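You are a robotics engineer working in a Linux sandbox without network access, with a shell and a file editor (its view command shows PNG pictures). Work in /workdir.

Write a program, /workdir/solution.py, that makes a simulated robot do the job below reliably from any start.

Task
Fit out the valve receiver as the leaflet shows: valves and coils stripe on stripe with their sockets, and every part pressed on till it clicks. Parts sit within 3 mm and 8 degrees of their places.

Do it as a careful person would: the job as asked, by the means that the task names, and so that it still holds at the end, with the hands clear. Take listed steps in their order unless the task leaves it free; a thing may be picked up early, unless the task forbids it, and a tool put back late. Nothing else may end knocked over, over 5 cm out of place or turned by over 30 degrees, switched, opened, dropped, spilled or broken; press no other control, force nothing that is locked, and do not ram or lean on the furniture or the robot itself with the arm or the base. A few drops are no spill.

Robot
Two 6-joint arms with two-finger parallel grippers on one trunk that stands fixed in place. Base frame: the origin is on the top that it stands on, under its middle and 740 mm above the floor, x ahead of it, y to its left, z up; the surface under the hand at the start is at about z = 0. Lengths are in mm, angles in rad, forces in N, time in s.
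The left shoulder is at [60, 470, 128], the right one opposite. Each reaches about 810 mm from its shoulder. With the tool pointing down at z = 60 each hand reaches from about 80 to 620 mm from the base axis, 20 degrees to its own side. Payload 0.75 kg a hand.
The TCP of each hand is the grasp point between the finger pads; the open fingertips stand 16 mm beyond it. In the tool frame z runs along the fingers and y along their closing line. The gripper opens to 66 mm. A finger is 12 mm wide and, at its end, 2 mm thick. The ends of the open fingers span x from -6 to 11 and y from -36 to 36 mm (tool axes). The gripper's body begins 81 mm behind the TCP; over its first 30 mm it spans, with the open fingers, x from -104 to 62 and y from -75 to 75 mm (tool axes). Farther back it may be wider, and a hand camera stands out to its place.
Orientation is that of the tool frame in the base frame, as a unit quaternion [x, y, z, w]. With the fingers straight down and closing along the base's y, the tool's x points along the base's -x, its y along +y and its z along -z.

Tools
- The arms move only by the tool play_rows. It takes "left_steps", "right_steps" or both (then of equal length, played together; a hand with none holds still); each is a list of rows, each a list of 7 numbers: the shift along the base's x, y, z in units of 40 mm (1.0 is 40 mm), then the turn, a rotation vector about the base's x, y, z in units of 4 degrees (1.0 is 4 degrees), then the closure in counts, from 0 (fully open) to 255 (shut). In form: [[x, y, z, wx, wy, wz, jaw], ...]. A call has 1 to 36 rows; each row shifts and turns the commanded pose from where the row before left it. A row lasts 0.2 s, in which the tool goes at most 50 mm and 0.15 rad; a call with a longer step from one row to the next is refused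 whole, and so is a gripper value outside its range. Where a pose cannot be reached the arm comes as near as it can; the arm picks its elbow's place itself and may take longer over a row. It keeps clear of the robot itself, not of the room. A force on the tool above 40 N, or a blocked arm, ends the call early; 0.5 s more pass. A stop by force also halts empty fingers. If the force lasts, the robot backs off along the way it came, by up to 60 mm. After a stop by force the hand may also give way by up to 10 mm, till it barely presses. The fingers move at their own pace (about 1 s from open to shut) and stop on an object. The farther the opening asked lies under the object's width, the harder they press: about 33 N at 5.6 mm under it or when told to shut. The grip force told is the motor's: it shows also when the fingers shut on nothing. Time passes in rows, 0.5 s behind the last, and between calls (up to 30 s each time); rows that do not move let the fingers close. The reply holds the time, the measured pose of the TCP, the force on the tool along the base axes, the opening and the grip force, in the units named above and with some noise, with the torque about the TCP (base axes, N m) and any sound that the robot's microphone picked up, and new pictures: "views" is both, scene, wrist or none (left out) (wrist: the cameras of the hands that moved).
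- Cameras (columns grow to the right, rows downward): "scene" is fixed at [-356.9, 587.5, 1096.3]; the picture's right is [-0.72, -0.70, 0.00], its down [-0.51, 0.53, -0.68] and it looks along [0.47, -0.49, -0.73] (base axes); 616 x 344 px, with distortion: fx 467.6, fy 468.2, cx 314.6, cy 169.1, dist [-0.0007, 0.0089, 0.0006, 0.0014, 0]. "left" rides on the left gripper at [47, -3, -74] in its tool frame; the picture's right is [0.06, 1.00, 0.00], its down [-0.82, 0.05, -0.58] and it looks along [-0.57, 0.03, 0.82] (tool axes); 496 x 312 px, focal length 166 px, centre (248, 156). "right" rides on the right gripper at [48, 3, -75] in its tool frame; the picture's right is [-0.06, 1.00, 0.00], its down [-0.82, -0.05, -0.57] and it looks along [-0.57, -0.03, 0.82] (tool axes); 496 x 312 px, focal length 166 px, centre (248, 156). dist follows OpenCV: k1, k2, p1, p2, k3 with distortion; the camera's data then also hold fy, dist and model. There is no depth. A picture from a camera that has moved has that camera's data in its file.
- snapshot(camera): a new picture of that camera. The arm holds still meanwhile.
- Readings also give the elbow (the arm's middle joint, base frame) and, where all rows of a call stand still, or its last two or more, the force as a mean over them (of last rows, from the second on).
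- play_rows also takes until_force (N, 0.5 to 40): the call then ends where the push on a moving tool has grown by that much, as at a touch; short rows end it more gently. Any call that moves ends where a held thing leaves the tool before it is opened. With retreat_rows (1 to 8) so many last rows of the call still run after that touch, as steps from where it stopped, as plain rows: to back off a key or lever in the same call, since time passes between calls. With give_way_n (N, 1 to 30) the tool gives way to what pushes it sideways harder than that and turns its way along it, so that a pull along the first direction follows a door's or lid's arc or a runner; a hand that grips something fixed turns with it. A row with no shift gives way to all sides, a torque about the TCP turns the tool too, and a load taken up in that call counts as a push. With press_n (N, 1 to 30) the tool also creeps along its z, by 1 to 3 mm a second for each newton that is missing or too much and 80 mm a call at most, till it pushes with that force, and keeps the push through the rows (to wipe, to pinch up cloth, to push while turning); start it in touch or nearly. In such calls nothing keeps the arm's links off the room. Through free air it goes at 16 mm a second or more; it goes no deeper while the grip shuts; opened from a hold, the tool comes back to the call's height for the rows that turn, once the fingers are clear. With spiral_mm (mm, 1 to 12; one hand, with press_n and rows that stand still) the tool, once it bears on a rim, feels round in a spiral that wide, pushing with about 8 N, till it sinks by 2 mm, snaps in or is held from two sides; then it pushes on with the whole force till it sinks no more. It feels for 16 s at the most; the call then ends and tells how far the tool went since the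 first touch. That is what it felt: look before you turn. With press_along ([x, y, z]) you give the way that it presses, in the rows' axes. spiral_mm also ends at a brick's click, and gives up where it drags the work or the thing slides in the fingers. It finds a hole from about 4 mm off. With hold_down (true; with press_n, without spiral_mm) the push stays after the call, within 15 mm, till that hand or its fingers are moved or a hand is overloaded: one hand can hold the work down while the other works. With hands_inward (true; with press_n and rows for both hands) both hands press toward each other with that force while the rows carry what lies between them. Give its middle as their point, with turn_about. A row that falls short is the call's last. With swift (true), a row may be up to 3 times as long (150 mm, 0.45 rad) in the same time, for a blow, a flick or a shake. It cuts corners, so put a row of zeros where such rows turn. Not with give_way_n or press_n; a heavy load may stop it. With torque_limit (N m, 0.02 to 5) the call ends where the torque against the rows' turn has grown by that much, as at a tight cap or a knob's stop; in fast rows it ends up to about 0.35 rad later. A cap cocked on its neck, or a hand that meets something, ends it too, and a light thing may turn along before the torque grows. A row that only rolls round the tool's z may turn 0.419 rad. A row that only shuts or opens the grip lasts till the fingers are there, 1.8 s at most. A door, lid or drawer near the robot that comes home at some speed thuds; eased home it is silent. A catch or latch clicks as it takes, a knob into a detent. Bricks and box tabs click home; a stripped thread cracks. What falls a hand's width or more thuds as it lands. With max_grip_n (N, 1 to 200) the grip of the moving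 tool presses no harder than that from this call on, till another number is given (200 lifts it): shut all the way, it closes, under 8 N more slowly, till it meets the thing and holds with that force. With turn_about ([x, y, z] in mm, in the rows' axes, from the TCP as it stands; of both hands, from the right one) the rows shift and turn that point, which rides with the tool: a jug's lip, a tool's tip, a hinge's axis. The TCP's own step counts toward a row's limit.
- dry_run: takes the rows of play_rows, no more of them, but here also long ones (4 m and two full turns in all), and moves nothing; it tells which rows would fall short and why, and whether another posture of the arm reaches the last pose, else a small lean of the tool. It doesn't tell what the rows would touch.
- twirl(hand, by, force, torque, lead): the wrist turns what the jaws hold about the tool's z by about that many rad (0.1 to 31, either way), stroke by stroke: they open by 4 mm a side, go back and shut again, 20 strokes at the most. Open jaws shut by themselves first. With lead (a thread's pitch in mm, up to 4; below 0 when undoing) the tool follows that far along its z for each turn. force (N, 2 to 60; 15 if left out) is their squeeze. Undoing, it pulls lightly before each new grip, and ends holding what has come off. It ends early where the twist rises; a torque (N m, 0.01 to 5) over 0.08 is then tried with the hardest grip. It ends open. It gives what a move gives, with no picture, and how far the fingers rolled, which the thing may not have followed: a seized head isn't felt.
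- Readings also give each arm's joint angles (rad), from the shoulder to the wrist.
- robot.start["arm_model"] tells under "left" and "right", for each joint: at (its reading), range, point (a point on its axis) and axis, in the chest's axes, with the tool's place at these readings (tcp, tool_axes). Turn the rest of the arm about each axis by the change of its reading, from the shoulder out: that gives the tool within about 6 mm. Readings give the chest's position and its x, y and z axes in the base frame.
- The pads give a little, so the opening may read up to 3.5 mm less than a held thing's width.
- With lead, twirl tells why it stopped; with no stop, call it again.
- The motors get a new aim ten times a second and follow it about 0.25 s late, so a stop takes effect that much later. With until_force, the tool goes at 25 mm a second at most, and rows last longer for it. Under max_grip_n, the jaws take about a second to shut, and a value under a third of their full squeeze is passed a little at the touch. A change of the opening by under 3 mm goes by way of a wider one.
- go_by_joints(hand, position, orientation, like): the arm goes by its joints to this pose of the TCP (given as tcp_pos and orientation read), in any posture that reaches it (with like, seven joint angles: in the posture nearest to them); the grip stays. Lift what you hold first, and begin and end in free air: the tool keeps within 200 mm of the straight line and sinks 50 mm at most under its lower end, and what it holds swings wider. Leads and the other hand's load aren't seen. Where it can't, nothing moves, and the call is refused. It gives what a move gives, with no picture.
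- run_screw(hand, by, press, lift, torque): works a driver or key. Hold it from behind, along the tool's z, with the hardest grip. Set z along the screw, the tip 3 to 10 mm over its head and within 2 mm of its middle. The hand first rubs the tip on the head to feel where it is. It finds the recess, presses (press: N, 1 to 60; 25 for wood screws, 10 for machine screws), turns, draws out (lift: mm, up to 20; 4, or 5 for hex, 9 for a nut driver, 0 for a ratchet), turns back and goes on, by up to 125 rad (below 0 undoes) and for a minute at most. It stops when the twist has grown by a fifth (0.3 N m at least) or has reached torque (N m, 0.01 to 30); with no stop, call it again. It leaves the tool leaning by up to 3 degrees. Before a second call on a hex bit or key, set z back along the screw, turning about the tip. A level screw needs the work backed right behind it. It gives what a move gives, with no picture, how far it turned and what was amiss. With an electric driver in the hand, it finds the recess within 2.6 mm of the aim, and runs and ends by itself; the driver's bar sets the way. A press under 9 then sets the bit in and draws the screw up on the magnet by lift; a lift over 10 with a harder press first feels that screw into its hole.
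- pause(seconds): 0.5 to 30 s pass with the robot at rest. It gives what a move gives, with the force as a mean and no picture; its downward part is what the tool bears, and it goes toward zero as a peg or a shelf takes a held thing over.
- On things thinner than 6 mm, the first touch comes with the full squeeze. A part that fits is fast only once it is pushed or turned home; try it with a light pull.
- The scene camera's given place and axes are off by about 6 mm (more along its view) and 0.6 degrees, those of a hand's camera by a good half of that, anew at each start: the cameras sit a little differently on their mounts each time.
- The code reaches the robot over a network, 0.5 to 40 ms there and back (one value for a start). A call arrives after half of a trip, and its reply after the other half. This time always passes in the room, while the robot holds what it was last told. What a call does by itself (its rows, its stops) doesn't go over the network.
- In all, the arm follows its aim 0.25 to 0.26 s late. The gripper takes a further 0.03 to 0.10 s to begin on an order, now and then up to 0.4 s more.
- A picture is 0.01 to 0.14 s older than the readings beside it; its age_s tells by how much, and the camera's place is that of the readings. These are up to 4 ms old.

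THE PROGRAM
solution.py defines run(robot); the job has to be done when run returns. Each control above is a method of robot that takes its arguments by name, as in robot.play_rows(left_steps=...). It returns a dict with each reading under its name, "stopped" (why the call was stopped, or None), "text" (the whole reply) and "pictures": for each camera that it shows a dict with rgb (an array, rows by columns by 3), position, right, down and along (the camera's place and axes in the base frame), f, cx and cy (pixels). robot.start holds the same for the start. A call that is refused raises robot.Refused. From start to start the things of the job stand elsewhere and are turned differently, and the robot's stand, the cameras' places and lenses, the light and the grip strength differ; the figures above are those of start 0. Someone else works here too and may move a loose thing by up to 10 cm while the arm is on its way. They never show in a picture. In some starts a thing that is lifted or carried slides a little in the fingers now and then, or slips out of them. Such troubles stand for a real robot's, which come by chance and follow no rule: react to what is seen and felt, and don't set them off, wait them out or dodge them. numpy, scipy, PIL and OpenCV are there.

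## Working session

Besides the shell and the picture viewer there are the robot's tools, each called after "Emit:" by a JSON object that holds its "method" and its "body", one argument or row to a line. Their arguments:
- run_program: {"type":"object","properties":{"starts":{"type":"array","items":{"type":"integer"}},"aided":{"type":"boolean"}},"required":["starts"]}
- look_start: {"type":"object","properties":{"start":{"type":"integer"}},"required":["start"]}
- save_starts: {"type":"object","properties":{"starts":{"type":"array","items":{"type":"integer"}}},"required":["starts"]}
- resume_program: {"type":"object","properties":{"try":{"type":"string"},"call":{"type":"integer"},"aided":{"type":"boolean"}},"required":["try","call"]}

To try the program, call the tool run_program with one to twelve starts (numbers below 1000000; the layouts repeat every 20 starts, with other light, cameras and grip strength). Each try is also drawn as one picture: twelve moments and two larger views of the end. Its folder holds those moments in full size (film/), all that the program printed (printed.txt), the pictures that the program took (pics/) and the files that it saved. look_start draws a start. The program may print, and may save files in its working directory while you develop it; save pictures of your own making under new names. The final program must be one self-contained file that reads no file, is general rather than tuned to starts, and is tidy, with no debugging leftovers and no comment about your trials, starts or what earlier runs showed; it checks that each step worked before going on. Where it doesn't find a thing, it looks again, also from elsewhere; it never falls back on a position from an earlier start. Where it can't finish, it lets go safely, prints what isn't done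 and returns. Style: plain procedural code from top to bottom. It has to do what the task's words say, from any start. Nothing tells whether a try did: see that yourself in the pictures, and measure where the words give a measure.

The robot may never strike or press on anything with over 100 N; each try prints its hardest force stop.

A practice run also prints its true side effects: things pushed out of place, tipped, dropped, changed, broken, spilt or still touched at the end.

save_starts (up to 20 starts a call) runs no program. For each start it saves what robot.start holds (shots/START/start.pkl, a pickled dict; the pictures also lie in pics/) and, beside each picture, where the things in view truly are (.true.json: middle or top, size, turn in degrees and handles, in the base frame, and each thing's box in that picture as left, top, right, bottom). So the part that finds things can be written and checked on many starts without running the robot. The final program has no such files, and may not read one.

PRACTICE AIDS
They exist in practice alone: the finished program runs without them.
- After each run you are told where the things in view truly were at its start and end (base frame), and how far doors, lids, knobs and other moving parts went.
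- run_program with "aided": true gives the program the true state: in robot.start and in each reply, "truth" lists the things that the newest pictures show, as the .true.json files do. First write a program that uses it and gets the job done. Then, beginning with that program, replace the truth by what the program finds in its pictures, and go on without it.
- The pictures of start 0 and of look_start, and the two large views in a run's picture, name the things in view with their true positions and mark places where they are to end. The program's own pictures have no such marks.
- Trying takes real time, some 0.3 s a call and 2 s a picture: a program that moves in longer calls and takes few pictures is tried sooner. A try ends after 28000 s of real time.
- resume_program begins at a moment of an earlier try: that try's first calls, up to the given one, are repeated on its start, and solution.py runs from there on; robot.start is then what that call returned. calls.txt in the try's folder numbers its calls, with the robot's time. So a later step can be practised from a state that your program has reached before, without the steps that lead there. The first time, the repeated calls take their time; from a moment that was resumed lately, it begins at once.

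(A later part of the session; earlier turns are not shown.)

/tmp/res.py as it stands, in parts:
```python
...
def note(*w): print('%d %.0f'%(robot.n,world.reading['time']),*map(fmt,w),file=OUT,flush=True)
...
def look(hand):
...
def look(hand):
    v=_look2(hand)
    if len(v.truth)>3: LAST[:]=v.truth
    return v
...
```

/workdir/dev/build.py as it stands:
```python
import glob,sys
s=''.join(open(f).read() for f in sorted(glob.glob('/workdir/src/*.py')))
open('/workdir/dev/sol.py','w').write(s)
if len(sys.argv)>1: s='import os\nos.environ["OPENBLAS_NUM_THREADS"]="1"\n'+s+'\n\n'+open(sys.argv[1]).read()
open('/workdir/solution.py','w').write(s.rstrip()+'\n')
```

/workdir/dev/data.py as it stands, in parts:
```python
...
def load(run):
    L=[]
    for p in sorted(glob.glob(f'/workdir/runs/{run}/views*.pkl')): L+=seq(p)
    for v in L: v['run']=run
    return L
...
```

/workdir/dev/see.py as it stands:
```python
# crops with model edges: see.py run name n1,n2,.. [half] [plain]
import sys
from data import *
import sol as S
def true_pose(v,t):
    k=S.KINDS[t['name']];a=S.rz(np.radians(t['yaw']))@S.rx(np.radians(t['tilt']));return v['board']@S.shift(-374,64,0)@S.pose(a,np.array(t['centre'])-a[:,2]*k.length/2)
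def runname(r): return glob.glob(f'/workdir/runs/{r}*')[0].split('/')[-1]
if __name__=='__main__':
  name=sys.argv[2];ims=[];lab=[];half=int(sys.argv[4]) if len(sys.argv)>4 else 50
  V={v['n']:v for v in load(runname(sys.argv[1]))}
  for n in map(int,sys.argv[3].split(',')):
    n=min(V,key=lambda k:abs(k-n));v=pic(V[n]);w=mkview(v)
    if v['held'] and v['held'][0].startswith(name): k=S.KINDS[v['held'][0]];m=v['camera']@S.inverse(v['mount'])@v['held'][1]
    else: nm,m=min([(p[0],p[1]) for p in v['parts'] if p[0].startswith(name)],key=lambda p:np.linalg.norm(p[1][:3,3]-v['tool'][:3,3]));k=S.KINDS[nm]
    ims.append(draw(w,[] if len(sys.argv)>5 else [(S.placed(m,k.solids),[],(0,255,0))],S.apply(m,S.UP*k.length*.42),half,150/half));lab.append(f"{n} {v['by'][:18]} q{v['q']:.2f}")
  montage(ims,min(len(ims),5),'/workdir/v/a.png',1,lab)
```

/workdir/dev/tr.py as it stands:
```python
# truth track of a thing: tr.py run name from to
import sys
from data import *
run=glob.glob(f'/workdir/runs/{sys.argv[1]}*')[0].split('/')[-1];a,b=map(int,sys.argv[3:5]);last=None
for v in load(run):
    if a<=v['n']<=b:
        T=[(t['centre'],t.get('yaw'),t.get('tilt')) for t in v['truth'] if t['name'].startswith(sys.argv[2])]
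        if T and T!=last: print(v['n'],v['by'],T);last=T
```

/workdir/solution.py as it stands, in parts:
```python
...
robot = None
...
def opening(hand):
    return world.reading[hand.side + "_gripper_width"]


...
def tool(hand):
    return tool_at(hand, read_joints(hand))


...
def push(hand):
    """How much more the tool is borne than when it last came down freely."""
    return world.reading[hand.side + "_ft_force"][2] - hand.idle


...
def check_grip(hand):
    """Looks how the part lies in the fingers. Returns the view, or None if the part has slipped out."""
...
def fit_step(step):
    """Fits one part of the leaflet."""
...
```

View /workdir/v/a.png

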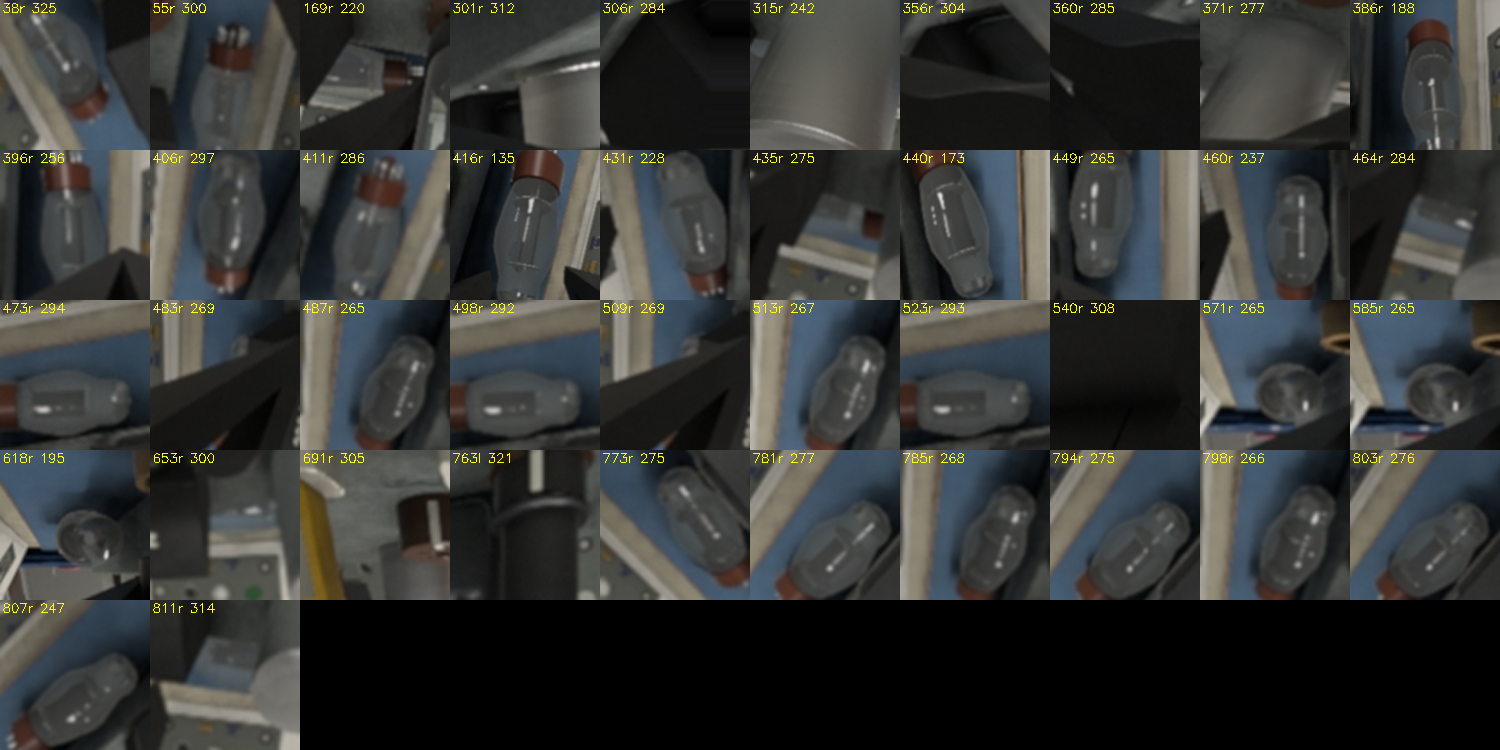

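```bash
cd /workdir/dev; python3 - <<'EOF'
import glob,json,cv2,numpy as np
run='/workdir/runs/046_start828'
fs=sorted([f for f in glob.glob(run+'/pics/*.png') if 376<=int(f.split('/')[-1].split('_')[0])<=452],key=lambda f:int(f.split('/')[-1].split('_')[0]))
out=[]
for f in fs:
    c=json.load(open(f[:-4]+'.json'));im=cv2.imread(f);im=cv2.resize(im,(372,234))
    cv2.putText(im,f.split('/')[-1][:-4]+' '+str(np.round(c['position']).astype(int)),(2,12),0,.42,(0,255,255),1);out.append(im)
print(len(out));out+=[0*out[0]]*(-len(out)%4)
cv2.imwrite('/workdir/v/b.png',np.vstack([np.hstack(out[i:i+4]) for i in range(0,len(out),4)]))
EOF
awk '$1>=345 && $1<=425' ../runs/046_start828/calls.txt | awk '{printf "%s:%s:%s ", $1,$2,substr($4,1,4)}'; echo; cat resume.py; sed -n 150,200p ../src/57_finding.py
```

```text
20
345:673.1:snap 346:680.7:play 347:680.8:snap 348:683.8:play 349:683.9:snap 350:686.2:play 351:687.4:play 352:688.5:play 353:689.7:play 354:691.0:play 355:692.8:play 356:692.8:snap 357:694.8:play 358:695.8:play 359:699.6:play 360:703.0:play 361:703.0:snap 362:706.7:play 363:709.6:play 364:709.7:snap 365:711.8:play 366:711.9:snap 367:715.5:play 368:715.5:snap 369:721.6:play 370:721.7:snap 371:724.6:play 372:734.2:play 373:734.3:snap 374:737.6:play 375:737.6:snap 376:740.3:play 377:741.5:play 378:742.6:play 379:744.2:play 380:746.1:play 381:747.9:play 382:751.0:play 383:751.0:snap 384:755.2:play 385:758.8:play 386:758.9:snap 387:762.5:play 388:765.5:play 389:765.5:snap 390:767.8:play 391:767.8:snap 392:771.5:play 393:771.5:snap 394:775.2:play 395:775.2:snap 396:777.8:play 397:788.3:play 398:788.3:snap 399:790.9:play 400:791.0:snap 401:793.4:play 402:794.5:play 403:795.7:play 404:797.0:play 405:798.4:play 406:800.4:play 407:800.4:snap 408:803.2:play 409:804.2:play 410:808.1:play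 411:811.1:play 412:811.1:snap 413:814.7:play 414:819.8:play 415:819.9:snap 416:825.7:play 417:825.7:snap 418:827.9:play 419:828.0:snap 420:831.6:play 421:831.6:snap 422:834.6:play 423:847.3:play 424:847.4:snap 425:851.0:play 
# stub for resumed tries: rebuilds robot.start, takes the steps in DONE as fitted and does only those in ONLY
_map2=map_room
def map_room(*a):
    world.parts=[p for p in world.parts if not p.seated]
    for step in DONE:
        p=new_part(KINDS[STEPS[step][0]],seat_of(step));p.seated=True;world.parts.append(p)
    world.latched=len(DONE);world.missing=[STEPS[k][0] for k in range(12) if k not in DONE]
    _map2(*a)
def fit_out():
    for step in 2*ONLY:
        if not is_done(step): note('STEP',step,STEPS[step][0]);clear_ahead(step);fit_step(step);press_again()
_run2=run
class Again:
    def __init__(s,r):
        s.r=r;s.Refused=r.Refused
        a=r.play_rows(left_steps=[[0,0,1,0,0,0,0]]*2+[[0]*7]*4,right_steps=[[0]*7]*6)
        s.start={**r.start,**a,'pictures':{c:r.snapshot(camera=c)['pictures'][c] for c in('scene','left','right')}}
    def __getattr__(s,n): return getattr(s.r,n)
def run(r): _run2(Again(r))
    return look_over(wary_terrain(), ends + 3 * np.array(facing), min(len(parts) + 1, 6), taken, np.array(facing))


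def take_in(views, low, high):
    """Adds the missing parts that the views show between these corners, looking again where they leave a doubt."""
    floor = floor_between(low, high)
    for enough in (0.62, 0.56, 0.5, 0.42):
        found = pick_out(world.missing, views, floor)
        note("picked", [(p.kind.name, middle_of(p), p.promise, p.ends) for p in found])
        for part in found:
            if part.promise > enough and part.ends > enough - 0.47:
                world.parts.append(part)
                world.missing.remove(part.kind.name)
                for view in part.views if part.kind.stripe else ():
                    look_for_stripe(part, part.pose, view, surroundings(part))
        doubtful = [part for part in found if part.promise > 0.35 and not any(part is known for known in world.parts)]
        if not world.missing or enough < 0.45:
            return
        views = views + (look_closer(doubtful, views) if doubtful else [])
        if sum(part.promise > 0.5 for part in doubtful) < len(world.missing):
            views = views + survey(low, high, 2, views)


def work_area():
    return world.board[:2, 3] - WORK_AREA, world.board[:2, 3] + WORK_AREA


def search_everywhere():
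    take_in(survey(*work_area(), 16), *work_area())


def find_lost():
    """Looks for each part that was not where it should be: first near there, then everywhere."""
    for part in [part for part in world.parts if part.lost]:
        world.parts = [other for other in world.parts if other is not part]
        others, place, known = world.missing, middle_of(part), len(world.parts)
        note("LOST", part.kind.name, place)
        world.missing = [part.kind.name]
        take_in(survey(place[:2] - 140, place[:2] + 140, 5), place[:2] - 150, place[:2] + 150)
        if world.missing:
            search_everywhere()
        for found in world.parts[known:]:
            found.pushed = part.pushed
            if np.linalg.norm(middle_of(found) - place) < 10:
                found.trusted, found.failures = True, part.failures
        world.missing += others
```

View /workdir/v/b.png

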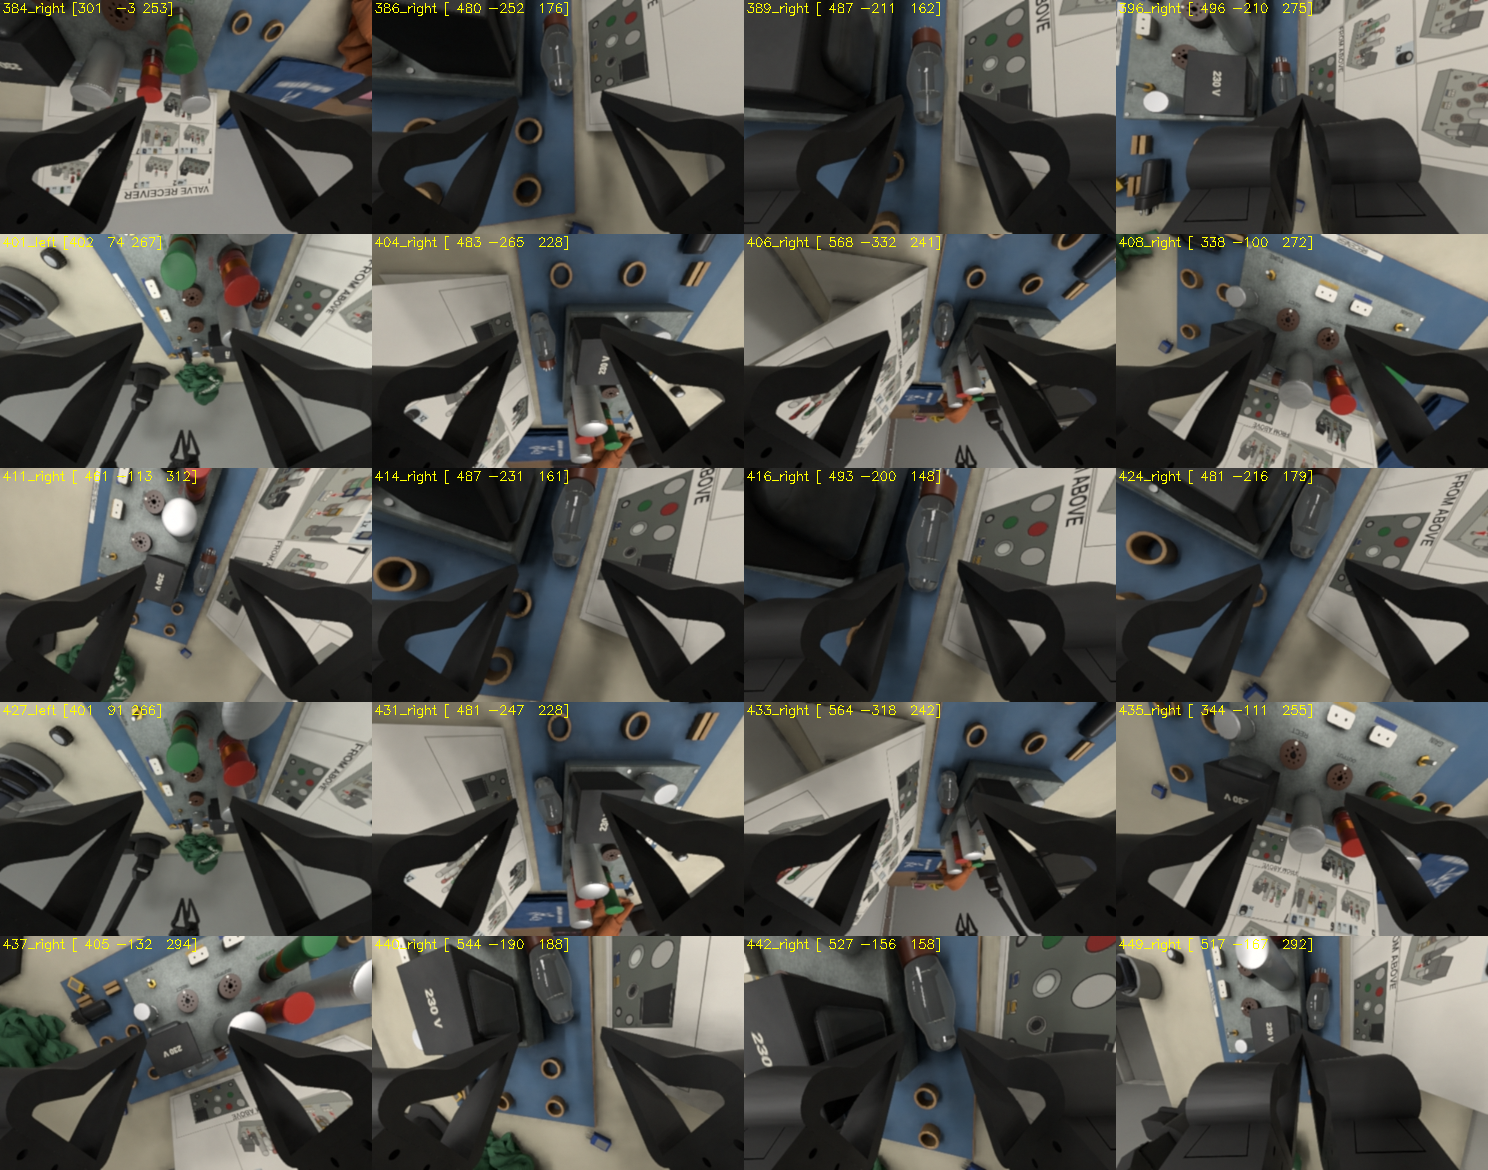

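```bash
cd /workdir/dev; cat nv.py | head -50; cat dbg.py | head -60; ls ../runs | awk -F_ '$1>="021"' | grep -E "start(48|59|68|79|62|102|108|419|508|519|502|608|619|602|708|719)$"
```

```text
# condensed notes: one line per move. usage: nv.py 017_start41 [from to]
import sys,re,glob
def lines(run): return [l.rstrip('\n').split(' ',2) for l in open(glob.glob(f'/workdir/runs/{run}*/notes.txt')[0]) if l[0].isdigit()]
if __name__=='__main__':
  L=lines(sys.argv[1]);a,b=(map(int,sys.argv[2:4]) if len(sys.argv)>2 else(0,1e9));out=''
  for n,t,s in L:
    if not a<=int(n)<=b: continue
    w=s.split();k=w[0]
    if k=='choice': m=re.match(r'choice (.*) ([\d.]+) (left|right)',s);out+=f'\n{n} {m[1][:7]} {float(m[2]):.0f}{m[3][0]}:'
    elif k=='STEP': out+=' #'+w[1]
    elif k=='make' or k=='early' and w[1:]!=['0','0']: out+=' #'+k+''.join(w[1:3])
    elif k=='LOST': out+=f'\n{n} {s}'
    elif k=='picked': out+=f' P{n}('+' '.join(re.findall(r'\] (-?[\d.]+) [\d.]+\]',s))+')'
    elif k=='promise': out+=' '+w[1].lstrip('0') if float(w[1])<.55 else ' .'
    elif k=='pick': out+=' o'+w[2][:-3]
    elif k=='swoop': out+='s'
    elif k=='lower': out+='l'
    elif k=='rub': out+='r'
    elif k=='push': out+='p'
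    elif k=='shut': out+=f' shut{float(w[1])-float(w[3]):+.0f}'
    elif k=='share': out+=' g'+w[1].lstrip('0') if float(w[1])<.45 else ' g'
    elif k=='target': out+=f' |{n} '+('FIT' if w[2]=='True' else 'ring' if w[5] in('9.3]','11.0]') else 'flat' if s.endswith('1.00]') and float(w[1])<999 else 'lay')+f'{float(w[1]):.0f}'
    elif k=='line': out+=' ' if w[-1]=='True' else ' NOTFREE'
    elif k=='down': out+=' down'
    elif k in('again','drag'): out+=f'\n{n} {s}'
    elif k=='loose': out+='~'
    elif k=='opened': out+='O'
    elif k=='lift': out+='^'
    elif k=='no': out+=' NOROUTE'+','.join(w[2:5])
    elif k in('short','BOARD'): out+=' '+k.upper()
    elif k=='left': out+=' left'+s[5:s.index(']')+1]
    elif k=='!!': out+='!' if s.endswith('None snap') else ' !!'+s[13:60]
  print(out)
import pickle,time,os,sys,traceback
np.set_printoptions(precision=1,suppress=True,linewidth=200)
cv2.setNumThreads(1)
OUT=open('notes.txt','w');CALLS=open('replies.pkl','wb');LIMIT=1050
def desc(M): return '(%d,%d,%d h%d l%d r%d)'%(*M[:3,3],np.degrees(np.arctan2(-M[0,1],M[1,1])),np.degrees(np.arctan2(-M[2,0],-M[2,2])),np.degrees(np.arcsin(M[2,1])))
def fmt(w):
    if isinstance(w,np.ndarray): return desc(w) if w.shape==(4,4) else '['+' '.join(('%.2f' if abs(np.linalg.norm(w)-1)<1e-6 else '%.1f')%x for x in w)+']'
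    if isinstance(w,(float,np.floating)): return '%.2f'%w
    if isinstance(w,(list,tuple)): return '['+' '.join(fmt(x) for x in w if not (isinstance(x,str) and x==''))+']'
    return str(w)
def note(*w): print('%d %.0f'%(robot.n,world.reading['time']),*map(fmt,w),file=OUT,flush=True)
class Log:
    def __init__(s,r): s.r=r;s.start=r.start;s.Refused=r.Refused;s.n=0
    def __getattr__(s,n):
        def f(**k):
            if s.n>LIMIT: raise RuntimeError('call limit')
            r=getattr(s.r,n)(**k);s.n+=1
            pickle.dump((s.n,n,sys._getframe(1).f_back.f_back.f_code.co_name,{a:np.float32(b) for a,b in k.items() if a not in('camera','hand')},{a:b for a,b in r.items() if a not in('pictures','text','truth')}),CALLS);CALLS.flush()
            if r.get('stopped') or r.get('heard'): note('!!',n,r.get('stopped'),r.get('heard'))
            return r
        return f
def TRUE(): return shift(374,-64,0)@inverse(world.board)
_look=look;NV=[0]
def look(hand):
    v=_look(hand);v.truth=world.reading.get('truth') or [];v.n=robot.n;k=hand.held
    d=dict(n=robot.n,rgb=cv2.imencode('.png',v.image.astype(np.uint8))[1],board=world.board,camera=v.camera,q=v.quality,side=hand.side,mount=v.mount,width=opening(hand),joints=v.joints,errors=hand.errors,truth=v.truth,tool=tool(hand),by=sys._getframe(1).f_code.co_name+'/'+sys._getframe(2).f_code.co_name,
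           held=k and (k.kind.name,hand.grip,k.stripe),parts=[(p.kind.name,p.pose,p.stripe,p.seated,bool(p.hand)) for p in world.parts])
    with open('views%d.pkl'%(NV[0]//100),'ab') as f: pickle.dump(d,f)
    NV[0]+=1
    if k:
        c=apply(TRUE()@tool(hand)@hand.grip,UP*k.kind.length/2);T=[t for t in v.truth if t['name']==k.kind.name]
        if T: t=min(T,key=lambda t:np.linalg.norm(c-t['centre']));note('   true held',np.array(t['centre'])-c,t['yaw'],t['tilt'])
    return v
_run=run
def run(r):
    t0=time.time()
    try: _run(Log(r))
    except Exception: traceback.print_exc(file=OUT);print(traceback.format_exc()[-400:])
    note('END');print('real %.0f cpu %.0f calls %d views %d seated %d'%(time.time()-t0,time.process_time(),robot.n,NV[0],sum(p.seated for p in world.parts)))
_map=map_room
def map_room(*a):
    _map(*a);np.save('heights.npy',world.heights.astype(np.float16))
021_start48
023_start59
024_start62
024_start79
025_start68
026_start102
030_start108
036_start419
038_start502
038_start508
039_start519
040_start602
040_start619
041_start608
043_start708
043_start719
```

```bash
cd /workdir/dev; cat data.py | head -30; cat rep.py | head -50; cat t_why.py
```

```text
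import sys,glob,pickle,numpy as np,cv2
sys.path.insert(0,'/workdir/dev')
from vw import *
np.set_printoptions(precision=1,suppress=True,linewidth=200)
def load(run):
    L=[]
    for p in sorted(glob.glob(f'/workdir/runs/{run}/views*.pkl')): L+=seq(p)
    for v in L: v['run']=run
    return L
def pic(v):
    if v['rgb'].ndim!=3: v=dict(v,rgb=cv2.imdecode(v['rgb'],1))
    return v
# restore the program's state from a logged view
from see import *
cv2.setNumThreads(1)
def restore(v,against=False):
    v=pic(v);w=S.world;w.board=v['board'];w.receiver=S.placed(w.board,S.receiver_solids());w.parts=[];w.fixtures=[]
    hand=S.Record(side=v['side'],held=None,grip=np.eye(4))
    for name,m,stripe,seated,held in v['parts']:
        p=S.new_part(S.KINDS[name],m);p.stripe=stripe;p.seated=seated;p.ends=1;w.parts.append(p)
        if held: p.hand=hand;hand.held=p;hand.grip=v['held'][1]
    view=mkview(v);view.quality=v['q']
    if against: S.set_against(view)
    return hand,view
def TRUE(v): return S.shift(374,-64,0)@S.inverse(v['board'])
def error(v,kind,m):
    """true minus estimated: centre, tilt, yaw"""
    m=TRUE(v)@m;c=S.apply(m,S.UP*kind.length/2);T=[t for t in v['truth'] if t['name']==kind.name]
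    if not T: return None
    t=min(T,key=lambda t:np.linalg.norm(c-t['centre']))
    return np.array(t['centre'])-c,t['tilt'],np.degrees(np.arccos(m[2,2].clip(-1,1))),t['yaw'],np.degrees(np.arctan2(m[1,0],m[0,0]))
def runs(pattern): return [p.split('/')[-1] for p in sorted(glob.glob(f'/workdir/runs/{pattern}*'))]
def desc(M): return '(%d,%d,%d h%d l%d r%d)'%(*M[:3,3],np.degrees(np.arctan2(-M[0,1],M[1,1])),np.degrees(np.arctan2(-M[2,0],-M[2,2])),np.degrees(np.arcsin(M[2,1])))
def full(run,n):
    """whole world at the last view up to call n"""
    run=runname(run);V=[v for v in load(run) if v['n']<=n];hand,view=restore(V[-1]);w=S.world
    w.heights=np.load(f'/workdir/runs/{run}/heights.npy').astype(np.float32);w.hands={}
    R=[];f=open(f'/workdir/runs/{run}/replies.pkl','rb');w.reading={}
    while 1:
        try:r=pickle.load(f)
        except EOFError:break
        if r[0]<=n: w.reading.update(r[4])
    for side in ('left','right'):
        v=[v for v in V if v['side']==side][-1]
        w.hands[side]=S.Record(side=side,errors=v['errors'],held=hand.held if side==hand.side else None,grip=hand.grip if side==hand.side else np.eye(4),jaw=0,slack=np.zeros(6),idle=0,mount=v['mount'])
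    for p in w.parts:
        if p.hand: p.hand=w.hands[hand.side]
    return w
def named(name): return [p for p in S.world.parts if p.kind.name.startswith(name)]
import pickle
np.set_printoptions(precision=1,suppress=True,linewidth=200)
# t_why.py run n name : which constraint bars each grasp on bare terrain
from rep import *
w=full(sys.argv[1],int(sys.argv[2]));part=named(sys.argv[3])[int(sys.argv[4]) if len(sys.argv)>4 else 0];kind=part.kind
gr=S.terrain(w.parts);g=S.grasp_set(kind);middles=S.pose(position=np.outer(g.height,S.UP));out=[]
def clear(layer,P): return (P[...,2]-S.height_at(gr,P)[...,layer]).min(-1)
for skew in (0,-14,14,-27,27):
    poses=middles@S.pose(S.turn(part.pose[2,:3]*np.radians(skew)))@S.inverse(middles)@g.poses;P=part.pose@poses
    for h in w.hands.values():
        for i in range(24):
            if g.cost[i,0]>=1000: continue
            for j in range(P.shape[1]):
                m=P[i,j]
                if abs(m[2,1])>0.55 or m[2,2]>-0.1: continue
                q=S.joints_for(h,m);a=S.joints_for(h,S.raised(m,38));lw=min(S.leeway(q),S.leeway(a))
                if lw<-0.15: continue
                m2=S.raised(m,0.45*kind.bite);F=S.apply(m2,S.finger_points(g.width[j]+7));B=S.apply(m2,S.BODY_POINTS)
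                f=(F[:,2]-S.TIP_NEED-S.height_at(gr,F)[:,0]).min();b=[clear(l,B) for l in (0,1,2)];fa=clear(6,S.forearm_points(h,q))-50
                out.append((min(f+3,b[2]-7,fa,lw*100),h.side[0],skew,desc(m),g.slant[j],g.height[j],'lw %.2f j%d'%(lw,np.minimum(q-S.JOINT_LOW,S.JOINT_HIGH-q).argmin()),'f %.1f'%f,'b',np.round(b),'fa %.0f'%fa,B[(B[:,2]-S.height_at(gr,B)[:,2]).argmin()].round()))
for o in sorted(out,key=lambda o:-o[0])[:14]: print('%.1f'%o[0],*o[1:])
```

```bash
cd /workdir/runs; for r in 02[1-9]* 03* 04[0-4]*; do [ -f $r/notes.txt ] && awk -v r=$r '/choice /{on=0} /choice tall valve/ && $NF>88 {on=1; printf "\n%s %s %s %s %s %s %s %s %s %s |", r,$1,$6,$7,$8,$9,$10,$11,$12,""} on && /shut /{printf " shut %s/%s", $4,$6} on && / grip /{if(!g[r $1]++ && c[r]++<99) {printf " grip %s", $5; on=0}} on && /LOST/{printf " LOST"; on=0}' $r/notes.txt; done | grep . | cut -c1-150 | head -60
```

```text
021_start46 342 14.37 right (213,-276,30 h34 l-12 r-14) 93.40  | shut 33.60/29.50
021_start48 399 22.68 right (493,-211,41 h94 l60 r-14) 93.28  | shut 31.60/29.50 grip 31.60
021_start48 423 9.80 right (354,-263,120 h-29 l22 r0) 93.22  | shut 31.70/29.50 LOST
021_start49 443 13.26 right (470,-395,39 h-118 l-12 r0) 93.40  | shut 34.10/29.50
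024_start79 91 47.90 right (505,-80,41 h77 l9 r0) 97.63  | shut 31.20/32.00 grip 31.00
025_start68 450 25.24 right (497,-191,37 h-85 l-42 r14) 92.77  | shut 30.40/32.00 grip 29.60
030_start108 320 25.20 right (501,-208,39 h-85 l-41 r14) 92.77  | shut 31.70/32.00 grip 31.70
036_start419 96 46.29 right (505,-80,41 h80 l10 r0) 97.63  | shut 33.00/32.00 grip 33.00
038_start508 322 25.22 right (503,-186,38 h-85 l-41 r14) 92.77  | shut 31.60/32.00 grip 30.30
039_start519 98 48.32 right (504,-83,41 h77 l9 r0) 97.63  | shut 31.90/32.00 grip 31.90
```

```bash
cd /workdir; cat > dev/stub_tall.py <<'EOF'
class Done(Exception): pass
def carry_on(hand,plan,may_fit):
    note('HELD',opening(hand));robot.pause(seconds=3);check_grip(hand);raise Done
_so=set_opening
def set_opening(hand,width):
    if width==0: look(hand);note('   at',tool(hand),push(hand))
    _so(hand,width)
    if width==0: look(hand);note('   after',tool(hand),push(hand),opening(hand))
def fit_out():
    note('STEP',6,'tall')
    try: fit_step(6)
    except Done: pass
    raise RuntimeError('end')
EOF
cat dev/dbg.py dev/stub_tall.py > /tmp/res.py; echo "LIMIT=170" >> /tmp/res.py; python3 dev/build.py /tmp/res.py
```

```text
(no output)
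```

Emit:
{"method": "run_program", "body": {
  "starts": [828,728,748,768],
  "aided": true
}}

```text
start 828: the program ran to its end; ended at 205 s after 71 calls; force stops 0; side effects: rx output is still touched; picture: runs/047_start828/film.png
truly, at the start (base frame, mm): small valve middle [214.0, 49.0, 22.0], turned 92.0 degrees; small valve middle [240.0, -139.0, 24.0], turned -59.0 degrees; tall valve middle [506.0, -148.0, 30.0], turned -87.0 degrees; black metal valve middle [299.0, -316.0, 24.0], turned -178.0 degrees; red coil middle [195.0, -21.0, 40.0], turned 114.0 degrees; green coil middle [418.0, -357.0, 23.0], turned 165.0 degrees; blue crystal middle [535.0, -379.0, 5.0], turned 67.0 degrees; yellow crystal middle [244.0, -314.0, 14.0], turned -55.0 degrees; screening can middle [278.0, 125.0, 56.0], turned -125.0 degrees; fluted knob middle [133.0, 37.0, 11.0], turned -34.0 degrees; screening can middle [472.0, 122.0, 56.0], turned -90.0 degrees; fluted knob middle [205.0, 245.0, 11.0], turned -62.0 degrees; orange t-shirt middle [278.0, 398.0, 51.0], its own corners (two of the hem, then the upper outer ends) [[279.0, 484.0, 1.0], [250.0, 446.0, 2.0], [187.0, 320.0, 1.0], [208.0, 464.0, 1.0]], the middle of its top edge [241.0, 344.0, 77.0], 11% lying open; green t-shirt middle [328.0, -518.0, 42.0], its own corners (two of the hem, then the upper outer ends) [[292.0, -397.0, 2.0], [195.0, -551.0, 11.0], [265.0, -576.0, 11.0], [342.0, -465.0, 1.0]], the middle of its top edge [277.0, -623.0, 8.0], 12% lying open; folded blue t-shirt middle [583.0, 387.0, 29.0], turned -89.0 degrees; folded blue t-shirt middle [588.0, 393.0, 10.0], turned -91.0 degrees
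truly, at the end (base frame, mm): small valve middle [214.0, 49.0, 22.0], turned 92.0 degrees; small valve middle [240.0, -139.0, 24.0], turned -59.0 degrees; tall valve middle [518.0, -142.0, 177.0], turned 20.0 degrees; black metal valve middle [299.0, -316.0, 24.0], turned -178.0 degrees; red coil middle [195.0, -21.0, 40.0], turned 114.0 degrees; green coil middle [418.0, -357.0, 23.0], turned 165.0 degrees; blue crystal middle [535.0, -379.0, 5.0], turned 67.0 degrees; yellow crystal middle [244.0, -314.0, 14.0], turned -55.0 degrees; screening can middle [278.0, 125.0, 56.0], turned -125.0 degrees; fluted knob middle [133.0, 37.0, 11.0], turned -34.0 degrees; screening can middle [472.0, 122.0, 56.0], turned -90.0 degrees; fluted knob middle [205.0, 245.0, 11.0], turned -62.0 degrees; orange t-shirt middle [278.0, 398.0, 51.0], its own corners (two of the hem, then the upper outer ends) [[279.0, 484.0, 1.0], [250.0, 446.0, 2.0], [187.0, 320.0, 1.0], [208.0, 464.0, 1.0]], the middle of its top edge [241.0, 344.0, 77.0], 11% lying open; receiver leaflet middle [647.0, -38.0, 133.0], turned -90.0 degrees; receiver chassis middle [374.0, -64.0, 65.0], turned -90.0 degrees; blue work board middle [374.0, -64.0, 13.0], turned -90.0 degrees
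Traceback (most recent call last):
  File "solution.py", line 2536, in run
    try: _run(Log(r))
         ~~~~^^^^^^^^
  File "solution.py", line 2489, in run
    fit_out()
    ~~~~~~~^^
  File "solution.py", line 2554, in fit_out
    raise RuntimeError('end')
RuntimeError: end

real 300 cpu 103 calls 71 views 30 seated 0

start 728: the program ran to its end; ended at 183 s after 72 calls; force stops 0; side effects: rx output is still touched; picture: runs/047_start728/film.png
truly, at the start (base frame, mm): small valve middle [214.0, 49.0, 22.0], turned 92.0 degrees; small valve middle [240.0, -139.0, 24.0], turned -59.0 degrees; tall valve middle [506.0, -148.0, 30.0], turned -87.0 degrees; black metal valve middle [299.0, -316.0, 24.0], turned -178.0 degrees; red coil middle [195.0, -21.0, 40.0], turned 114.0 degrees; green coil middle [418.0, -357.0, 23.0], turned 165.0 degrees; blue crystal middle [535.0, -379.0, 5.0], turned 67.0 degrees; yellow crystal middle [244.0, -314.0, 14.0], turned -55.0 degrees; screening can middle [278.0, 125.0, 56.0], turned -125.0 degrees; fluted knob middle [133.0, 37.0, 11.0], turned -34.0 degrees; screening can middle [472.0, 122.0, 56.0], turned -90.0 degrees; fluted knob middle [205.0, 245.0, 11.0], turned -62.0 degrees; orange t-shirt middle [278.0, 398.0, 51.0], its own corners (two of the hem, then the upper outer ends) [[279.0, 484.0, 1.0], [250.0, 446.0, 2.0], [187.0, 320.0, 1.0], [208.0, 464.0, 1.0]], the middle of its top edge [241.0, 344.0, 77.0], 11% lying open; green t-shirt middle [328.0, -518.0, 42.0], its own corners (two of the hem, then the upper outer ends) [[292.0, -397.0, 2.0], [195.0, -551.0, 11.0], [265.0, -576.0, 11.0], [342.0, -465.0, 1.0]], the middle of its top edge [277.0, -623.0, 8.0], 12% lying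 open; folded blue t-shirt middle [583.0, 387.0, 29.0], turned -89.0 degrees; folded blue t-shirt middle [588.0, 393.0, 10.0], turned -91.0 degrees
truly, at the end (base frame, mm): small valve middle [214.0, 49.0, 22.0], turned 92.0 degrees; small valve middle [240.0, -139.0, 24.0], turned -59.0 degrees; tall valve middle [516.0, -144.0, 177.0], turned -65.0 degrees; black metal valve middle [299.0, -316.0, 24.0], turned -178.0 degrees; red coil middle [195.0, -21.0, 40.0], turned 114.0 degrees; green coil middle [418.0, -357.0, 23.0], turned 165.0 degrees; blue crystal middle [535.0, -379.0, 5.0], turned 67.0 degrees; yellow crystal middle [244.0, -314.0, 14.0], turned -55.0 degrees; screening can middle [278.0, 125.0, 56.0], turned -125.0 degrees; fluted knob middle [133.0, 37.0, 11.0], turned -34.0 degrees; screening can middle [472.0, 122.0, 56.0], turned -90.0 degrees; fluted knob middle [205.0, 245.0, 11.0], turned -62.0 degrees; orange t-shirt middle [278.0, 398.0, 51.0], its own corners (two of the hem, then the upper outer ends) [[279.0, 484.0, 1.0], [250.0, 446.0, 2.0], [187.0, 320.0, 1.0], [208.0, 464.0, 1.0]], the middle of its top edge [241.0, 344.0, 77.0], 11% lying open; receiver leaflet middle [647.0, -38.0, 133.0], turned -90.0 degrees; receiver chassis middle [374.0, -64.0, 65.0], turned -90.0 degrees; blue work board middle [374.0, -64.0, 13.0], turned -90.0 degrees
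Traceback (most recent call last):
  File "solution.py", line 2536, in run
    try: _run(Log(r))
         ~~~~^^^^^^^^
  File "solution.py", line 2489, in run
    fit_out()
    ~~~~~~~^^
  File "solution.py", line 2554, in fit_out
    raise RuntimeError('end')
RuntimeError: end

real 299 cpu 107 calls 72 views 31 seated 0

start 748: the program ran to its end; ended at 182 s after 72 calls; force stops 0; side effects: rx output is still touched; picture: runs/047_start748/film.png
truly, at the start (base frame, mm): small valve middle [214.0, 49.0, 22.0], turned 92.0 degrees; small valve middle [240.0, -139.0, 24.0], turned -59.0 degrees; tall valve middle [506.0, -148.0, 30.0], turned -87.0 degrees; black metal valve middle [300.0, -316.0, 24.0], turned -178.0 degrees; red coil middle [195.0, -21.0, 40.0], turned 114.0 degrees; green coil middle [418.0, -357.0, 23.0], turned 165.0 degrees; blue crystal middle [535.0, -379.0, 5.0], turned 67.0 degrees; yellow crystal middle [244.0, -314.0, 14.0], turned -55.0 degrees; screening can middle [278.0, 125.0, 56.0], turned -125.0 degrees; fluted knob middle [133.0, 37.0, 11.0], turned -34.0 degrees; screening can middle [472.0, 122.0, 56.0], turned -90.0 degrees; fluted knob middle [205.0, 245.0, 11.0], turned -62.0 degrees; orange t-shirt middle [278.0, 398.0, 51.0], its own corners (two of the hem, then the upper outer ends) [[279.0, 484.0, 1.0], [250.0, 446.0, 2.0], [187.0, 320.0, 1.0], [207.0, 464.0, 1.0]], the middle of its top edge [241.0, 344.0, 77.0], 11% lying open; receiver chassis middle [374.0, -64.0, 65.0], turned -90.0 degrees; folded blue t-shirt middle [582.0, 387.0, 29.0], turned -89.0 degrees; folded blue t-shirt middle [588.0, 394.0, 10.0], turned -91.0 degrees
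truly, at the end (base frame, mm): small valve middle [214.0, 49.0, 22.0], turned 92.0 degrees; small valve middle [240.0, -139.0, 24.0], turned -59.0 degrees; tall valve middle [517.0, -142.0, 175.0], turned -51.0 degrees; black metal valve middle [300.0, -316.0, 24.0], turned -178.0 degrees; red coil middle [195.0, -21.0, 40.0], turned 114.0 degrees; green coil middle [418.0, -357.0, 23.0], turned 165.0 degrees; blue crystal middle [535.0, -379.0, 5.0], turned 67.0 degrees; yellow crystal middle [244.0, -314.0, 14.0], turned -55.0 degrees; screening can middle [278.0, 125.0, 56.0], turned -125.0 degrees; fluted knob middle [133.0, 37.0, 11.0], turned -34.0 degrees; screening can middle [472.0, 122.0, 56.0], turned -90.0 degrees; fluted knob middle [205.0, 245.0, 11.0], turned -62.0 degrees; orange t-shirt middle [278.0, 398.0, 51.0], its own corners (two of the hem, then the upper outer ends) [[279.0, 484.0, 1.0], [250.0, 446.0, 2.0], [187.0, 320.0, 1.0], [207.0, 464.0, 1.0]], the middle of its top edge [241.0, 344.0, 77.0], 11% lying open; receiver leaflet middle [647.0, -38.0, 133.0], turned -90.0 degrees; receiver chassis middle [374.0, -64.0, 65.0], turned -90.0 degrees; blue work board middle [374.0, -64.0, 13.0], turned -90.0 degrees
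Traceback (most recent call last):
  File "solution.py", line 2536, in run
    try: _run(Log(r))
         ~~~~^^^^^^^^
  File "solution.py", line 2489, in run
    fit_out()
    ~~~~~~~^^
  File "solution.py", line 2554, in fit_out
    raise RuntimeError('end')
RuntimeError: end

real 285 cpu 97 calls 72 views 30 seated 0

start 768: the program ran to its end; ended at 276 s after 126 calls; force stops 0; side effects: rx output is still touched; picture: runs/047_start768/film.png
truly, at the start (base frame, mm): small valve middle [214.0, 49.0, 22.0], turned 92.0 degrees; small valve middle [240.0, -139.0, 24.0], turned -59.0 degrees; tall valve middle [506.0, -148.0, 30.0], turned -87.0 degrees; black metal valve middle [300.0, -316.0, 24.0], turned -178.0 degrees; red coil middle [195.0, -21.0, 40.0], turned 114.0 degrees; green coil middle [418.0, -357.0, 23.0], turned 165.0 degrees; blue crystal middle [535.0, -379.0, 5.0], turned 67.0 degrees; yellow crystal middle [244.0, -314.0, 14.0], turned -55.0 degrees; screening can middle [278.0, 125.0, 56.0], turned -125.0 degrees; fluted knob middle [133.0, 37.0, 11.0], turned -34.0 degrees; screening can middle [472.0, 122.0, 56.0], turned -90.0 degrees; fluted knob middle [205.0, 245.0, 11.0], turned -62.0 degrees; orange t-shirt middle [278.0, 398.0, 51.0], its own corners (two of the hem, then the upper outer ends) [[279.0, 484.0, 1.0], [250.0, 446.0, 2.0], [187.0, 320.0, 1.0], [207.0, 464.0, 1.0]], the middle of its top edge [241.0, 344.0, 77.0], 11% lying open; green t-shirt middle [329.0, -518.0, 42.0], its own corners (two of the hem, then the upper outer ends) [[293.0, -397.0, 2.0], [195.0, -551.0, 11.0], [266.0, -576.0, 11.0], [343.0, -464.0, 1.0]], the middle of its top edge [277.0, -623.0, 8.0], 12% lying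 open; grey caddy middle [319.0, 688.0, 21.0], turned -90.0 degrees; receiver chassis middle [374.0, -64.0, 65.0], turned -90.0 degrees
truly, at the end (base frame, mm): small valve middle [214.0, 49.0, 22.0], turned 92.0 degrees; small valve middle [240.0, -139.0, 24.0], turned -59.0 degrees; tall valve middle [559.0, -124.0, 200.0], turned 121.0 degrees; black metal valve middle [300.0, -315.0, 24.0], turned -178.0 degrees; red coil middle [195.0, -21.0, 40.0], turned 114.0 degrees; green coil middle [418.0, -357.0, 23.0], turned 165.0 degrees; blue crystal middle [535.0, -379.0, 5.0], turned 67.0 degrees; yellow crystal middle [244.0, -314.0, 14.0], turned -55.0 degrees; screening can middle [278.0, 125.0, 56.0], turned -125.0 degrees; fluted knob middle [133.0, 37.0, 11.0], turned -34.0 degrees; screening can middle [472.0, 122.0, 56.0], turned -90.0 degrees; fluted knob middle [205.0, 245.0, 11.0], turned -62.0 degrees; orange t-shirt middle [278.0, 398.0, 51.0], its own corners (two of the hem, then the upper outer ends) [[279.0, 484.0, 1.0], [250.0, 446.0, 2.0], [187.0, 320.0, 1.0], [207.0, 464.0, 1.0]], the middle of its top edge [241.0, 344.0, 77.0], 11% lying open; receiver leaflet middle [669.0, -38.0, 133.0], turned -86.0 degrees; receiver chassis middle [374.0, -64.0, 65.0], turned -90.0 degrees; blue work board middle [374.0, -64.0, 13.0], turned -90.0 degrees
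Traceback (most recent call last):
  File "solution.py", line 2536, in run
    try: _run(Log(r))
         ~~~~^^^^^^^^
  File "solution.py", line 2489, in run
    fit_out()
    ~~~~~~~^^
  File "solution.py", line 2554, in fit_out
    raise RuntimeError('end')
RuntimeError: end

real 358 cpu 111 calls 126 views 50 seated 0
```

```bash
cd /workdir/dev; for r in 828 728 748 768; do echo == $r; awk '/STEP/{on=1} on' ../runs/047_start$r/notes.txt | grep -v "share\|promise\|swoop\|File\|~~\|Error\|Trace\|raise\|fit_out\|try:" | cut -c1-150 | head -60; python3 tr.py 047_start$r "tall valve" 0 200 | cut -c1-120 | head -12; done; python3 tr.py 047_start768 "receiver leaflet" 0 200 | head
```

```text
== 828
55 161 STEP 6 tall
55 161 choice tall valve 25.06 right (513,-204,37 h-85 l-41 r14) 92.77
57 186 seen [0.3 -2.3 2.2] [-1.5 -0.1 -0.3] stripe 0.12 15.00 0.79
59 189 seen [0.7 1.3 -1.9] [-1.8 -0.2 -0.5] stripe 0.12 15.00 0.79
59 189 pick open 39.00 pose [508.9 -99.8 22.9] [0.04 -0.99 0.16]
61 192 lower [-0.5 0.6 3.2] -1.10
62 194 lower [-1.1 0.5 0.7] -0.10
63 194    at (511,-204,44 h-85 l-38 r14) -0.10
65 195    after (511,-205,44 h-85 l-38 r14) -0.70 31.00
65 195 shut 31.00 expected 32.00
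66 197 lift [-4.2 -4.3 -2.1] -8.10
67 199 lift [3.8 1.4 15.2] -7.10
69 200    true held [0.7 3.0 0.9] 24.00 92
69 200 grip 0.35 30.00 [76.7 2.8 77.0] [-0.78 -0.03 -0.62] stripe 0.03 15.00
69 200 HELD 30.00
71 200    true held [1.0 0.3 3.0] 20.00 91
71 200 grip 0.31 30.00 [76.4 2.8 77.2] [-0.78 -0.03 -0.63] stripe 0.01 15.00
71 200 END
3 meet_receiver/<genexpr> [([506.0, -148.0, 30.0], -87.0, 84)]
65 set_opening/pick_up [([506.0, -148.0, 30.0], -90.0, 85)]
69 check_grip/pick_up [([517.0, -142.0, 173.0], 24.0, 92)]
71 check_grip/carry_on [([518.0, -142.0, 177.0], 20.0, 91)]
== 728
56 142 STEP 6 tall
56 142 choice tall valve 23.92 right (503,-195,39 h-88 l-50 r0) 93.03
58 165 seen [-0.1 -2.2 1.5] [-0.7 0.1 0.8] stripe 0.00 15.00 0.70
60 166 seen [-0.0 1.4 -1.2] [-0.4 0.0 0.2] stripe 0.00 15.00 0.70
60 166 pick open 64.00 pose [500.9 -88.7 23.3] [0.04 -0.99 0.15]
63 172 lower [0.0 0.3 0.7] 0.20
64 172    at (505,-195,44 h-87 l-49 r0) 0.20
66 173    after (505,-195,43 h-87 l-49 r0) -1.10 29.50
66 173 shut 29.50 expected 32.00
67 175 lift [-3.0 -1.6 1.9] -7.20
68 177 lift [2.4 4.1 19.8] -6.30
70 178    true held [-0.4 1.3 -1.4] -67.00 86
70 178 grip 0.42 29.50 [54.7 -0.5 95.4] [-0.55 0.00 -0.83] stripe 0.00 15.00
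70 178 HELD 29.50
72 178    true held [-0.1 0.4 1.2] -65.00 86
72 178 grip 0.42 29.50 [54.4 -0.5 95.4] [-0.55 0.00 -0.84] stripe 0.00 0.00
72 178 END
3 meet_receiver/<genexpr> [([506.0, -148.0, 30.0], -87.0, 84)]
70 check_grip/pick_up [([516.0, -144.0, 175.0], -67.0, 86)]
72 check_grip/carry_on [([516.0, -144.0, 177.0], -65.0, 86)]
== 748
56 148 STEP 6 tall
56 148 choice tall valve 25.01 right (517,-192,39 h-87 l-41 r0) 92.77
58 163 seen [0.9 -2.4 0.7] [-1.5 -0.1 -0.2] stripe 0.00 15.00 0.75
60 165 seen [-0.2 0.7 -1.2] [-0.8 -0.0 0.2] stripe 0.00 15.00 0.75
60 165 pick open 50.00 pose [513.0 -88.4 22.8] [0.04 -0.99 0.16]
63 170 lower [0.8 -0.6 -0.4] -0.20
64 170    at (518,-194,43 h-87 l-38 r0) -0.20
66 172    after (518,-194,42 h-87 l-38 r0) -0.60 31.10
66 172 shut 31.10 expected 32.00
67 173 lift [-3.5 -1.8 0.7] -6.60
68 175 lift [1.1 2.0 16.0] -5.30
70 177    true held [-1.3 1.6 -1.9] -53.00 85
70 177 grip 0.41 30.50 [71.0 -1.6 83.9] [-0.69 0.01 -0.73] stripe 0.00 15.00
70 177 HELD 30.50
72 177    true held [0.5 -0.1 1.7] -51.00 85
72 177 grip 0.40 30.50 [70.9 -1.5 83.9] [-0.69 0.01 -0.73] stripe 0.00 15.00
72 177 END
3 meet_receiver/<genexpr> [([506.0, -148.0, 30.0], -87.0, 84)]
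66 set_opening/pick_up [([506.0, -148.0, 30.0], -83.0, 85)]
70 check_grip/pick_up [([516.0, -142.0, 173.0], -53.0, 85)]
72 check_grip/carry_on [([517.0, -142.0, 175.0], -51.0, 85)]
== 768
49 100 STEP 6 tall
49 100 choice tall valve 28.04 right (513,-185,43 h-87 l-19 r0) 93.40
51 134 seen [0.7 -0.0 0.1] [-1.9 -0.0 0.4] stripe 0.09 15.00 0.65
53 136 seen [-0.5 0.3 -1.7] [-0.3 0.0 0.3] stripe 0.09 15.00 0.65
53 136 pick open 39.00 pose [509.0 -82.8 20.6] [0.05 -0.98 0.19]
55 139 lower [-1.1 0.8 1.6] 1.10
56 140 lower [-1.4 0.7 -0.4] 0.90
57 140    at (513,-183,46 h-86 l-17 r0) 0.90
59 142    after (513,-184,46 h-86 l-17 r0) 1.00 32.30
59 142 shut 32.30 expected 32.00
60 142 !! play_rows stopped in row 3 (right hand): the held thing left the tool; the commanded pose is now the measured one None
60 143 lift [-3.6 -2.1 4.1] -1.00
62 145    true held [-8.7 10.5 -120.3] 97.00 100
64 148 LOST tall valve [514.7 -139.5 10.8]
77 176 picked [[tall valve [505.7 -130.4 29.9] 0.77 0.40]]
77 176 choice tall valve 92.35 right (503,-102,42 h-69 l1 r0) 25.82
79 186 seen [-0.1 1.9 1.1] [-1.5 -0.2 -0.1] stripe 0.29 0.00 0.40
79 186 choice tall valve 84.04 right (509,-176,30 h-107 l-30 r-14) 93.94
81 192 seen [0.3 -1.7 -2.9] [-4.2 -0.6 0.8] stripe 0.29 0.00 0.40
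83 194 seen [-0.2 0.9 0.2] [0.9 0.1 0.1] stripe 0.29 0.00 0.40
83 194 pick open 51.96 pose [499.1 -74.5 38.1] [0.14 -0.99 -0.09]
85 198 lower [0.8 -0.5 2.1] 0.80
86 199 lower [0.8 -0.4 1.9] 4.90
87 200 lower [1.0 0.3 2.2] 7.10
88 200    at (512,-177,40 h-107 l-28 r-12) 7.10
90 202    after (517,-183,45 h-108 l-28 r-12) 10.20 0.00
90 202 shut 0.00 expected 32.00
92 206 choice tall valve 50.44 right (515,-177,33 h-49 l-34 r30) 93.40
94 211 seen [0.0 0.0 0.0] [0.0 0.0 0.0] stripe 0.29 0.00 0.40
94 211 LOST tall valve [506.6 -129.8 33.0]
107 238 picked [[tall valve [539.1 -122.2 30.6] 0.67 0.41]]
107 238 choice tall valve 51.77 right (537,-125,36 h48 l0 r-15) 65.53
109 247 seen [1.8 -0.1 -3.2] [-5.5 2.9 -2.4] stripe 4.93 -122.41 0.41
109 247 choice tall valve 52.25 right (516,-162,37 h-143 l-11 r-14) 95.76
112 258 seen [-0.8 0.3 1.8] [3.0 -1.7 2.0] stripe 4.93 -122.41 0.41
114 260 seen [0.1 0.2 -0.2] [-0.3 0.1 0.1] stripe 4.93 -122.41 0.41
114 260 pick open 46.96 pose [563.1 -71.4 38.0] [-0.42 -0.90 -0.11]
116 263 lower [-0.1 0.2 1.2] 0.40
117 264 lower [0.0 0.3 -0.8] -0.20
118 264    at (519,-163,37 h-139 l-14 r-16) -0.20
120 266    after (518,-161,36 h-139 l-14 r-16) 1.50 29.50
120 266 shut 29.50 expected 32.00
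121 268 lift [-3.9 -3.5 -2.3] -6.30
122 270 lift [3.4 1.5 15.0] -5.30
124 271    true held [0.3 11.2 1.3] 121.00 101
124 271 grip 0.43 29.60 [104.2 -2.0 30.4] [-0.98 0.03 -0.18] stripe 1.48 -122.41
124 271 HELD 29.60
126 271    true held [-4.0 5.9 2.6] 121.00 101
126 271 grip 0.43 29.60 [104.3 -2.5 30.7] [-0.98 0.03 -0.18] stripe 0.44 -122.41
126 271 END
3 meet_receiver/<genexpr> [([506.0, -148.0, 30.0], -87.0, 84)]
59 set_opening/pick_up [([506.0, -148.0, 30.0], -93.0, 86)]
62 check_grip/pick_up [([500.0, -139.0, 31.0], 97.0, 100)]
90 set_opening/pick_up [([532.0, -133.0, 32.0], 135.0, 102)]
94 still_there/move_part [([533.0, -132.0, 31.0], 141.0, 98)]
118 set_opening/pick_up [([533.0, -132.0, 31.0], 142.0, 98)]
120 set_opening/pick_up [([546.0, -129.0, 30.0], 130.0, 96)]
124 check_grip/pick_up [([559.0, -124.0, 200.0], 121.0, 101)]
3 meet_receiver/<genexpr> [([647.0, -38.0, 133.0], -90.0, 0)]
120 set_opening/pick_up [([669.0, -38.0, 133.0], -86.0, 0)]
```

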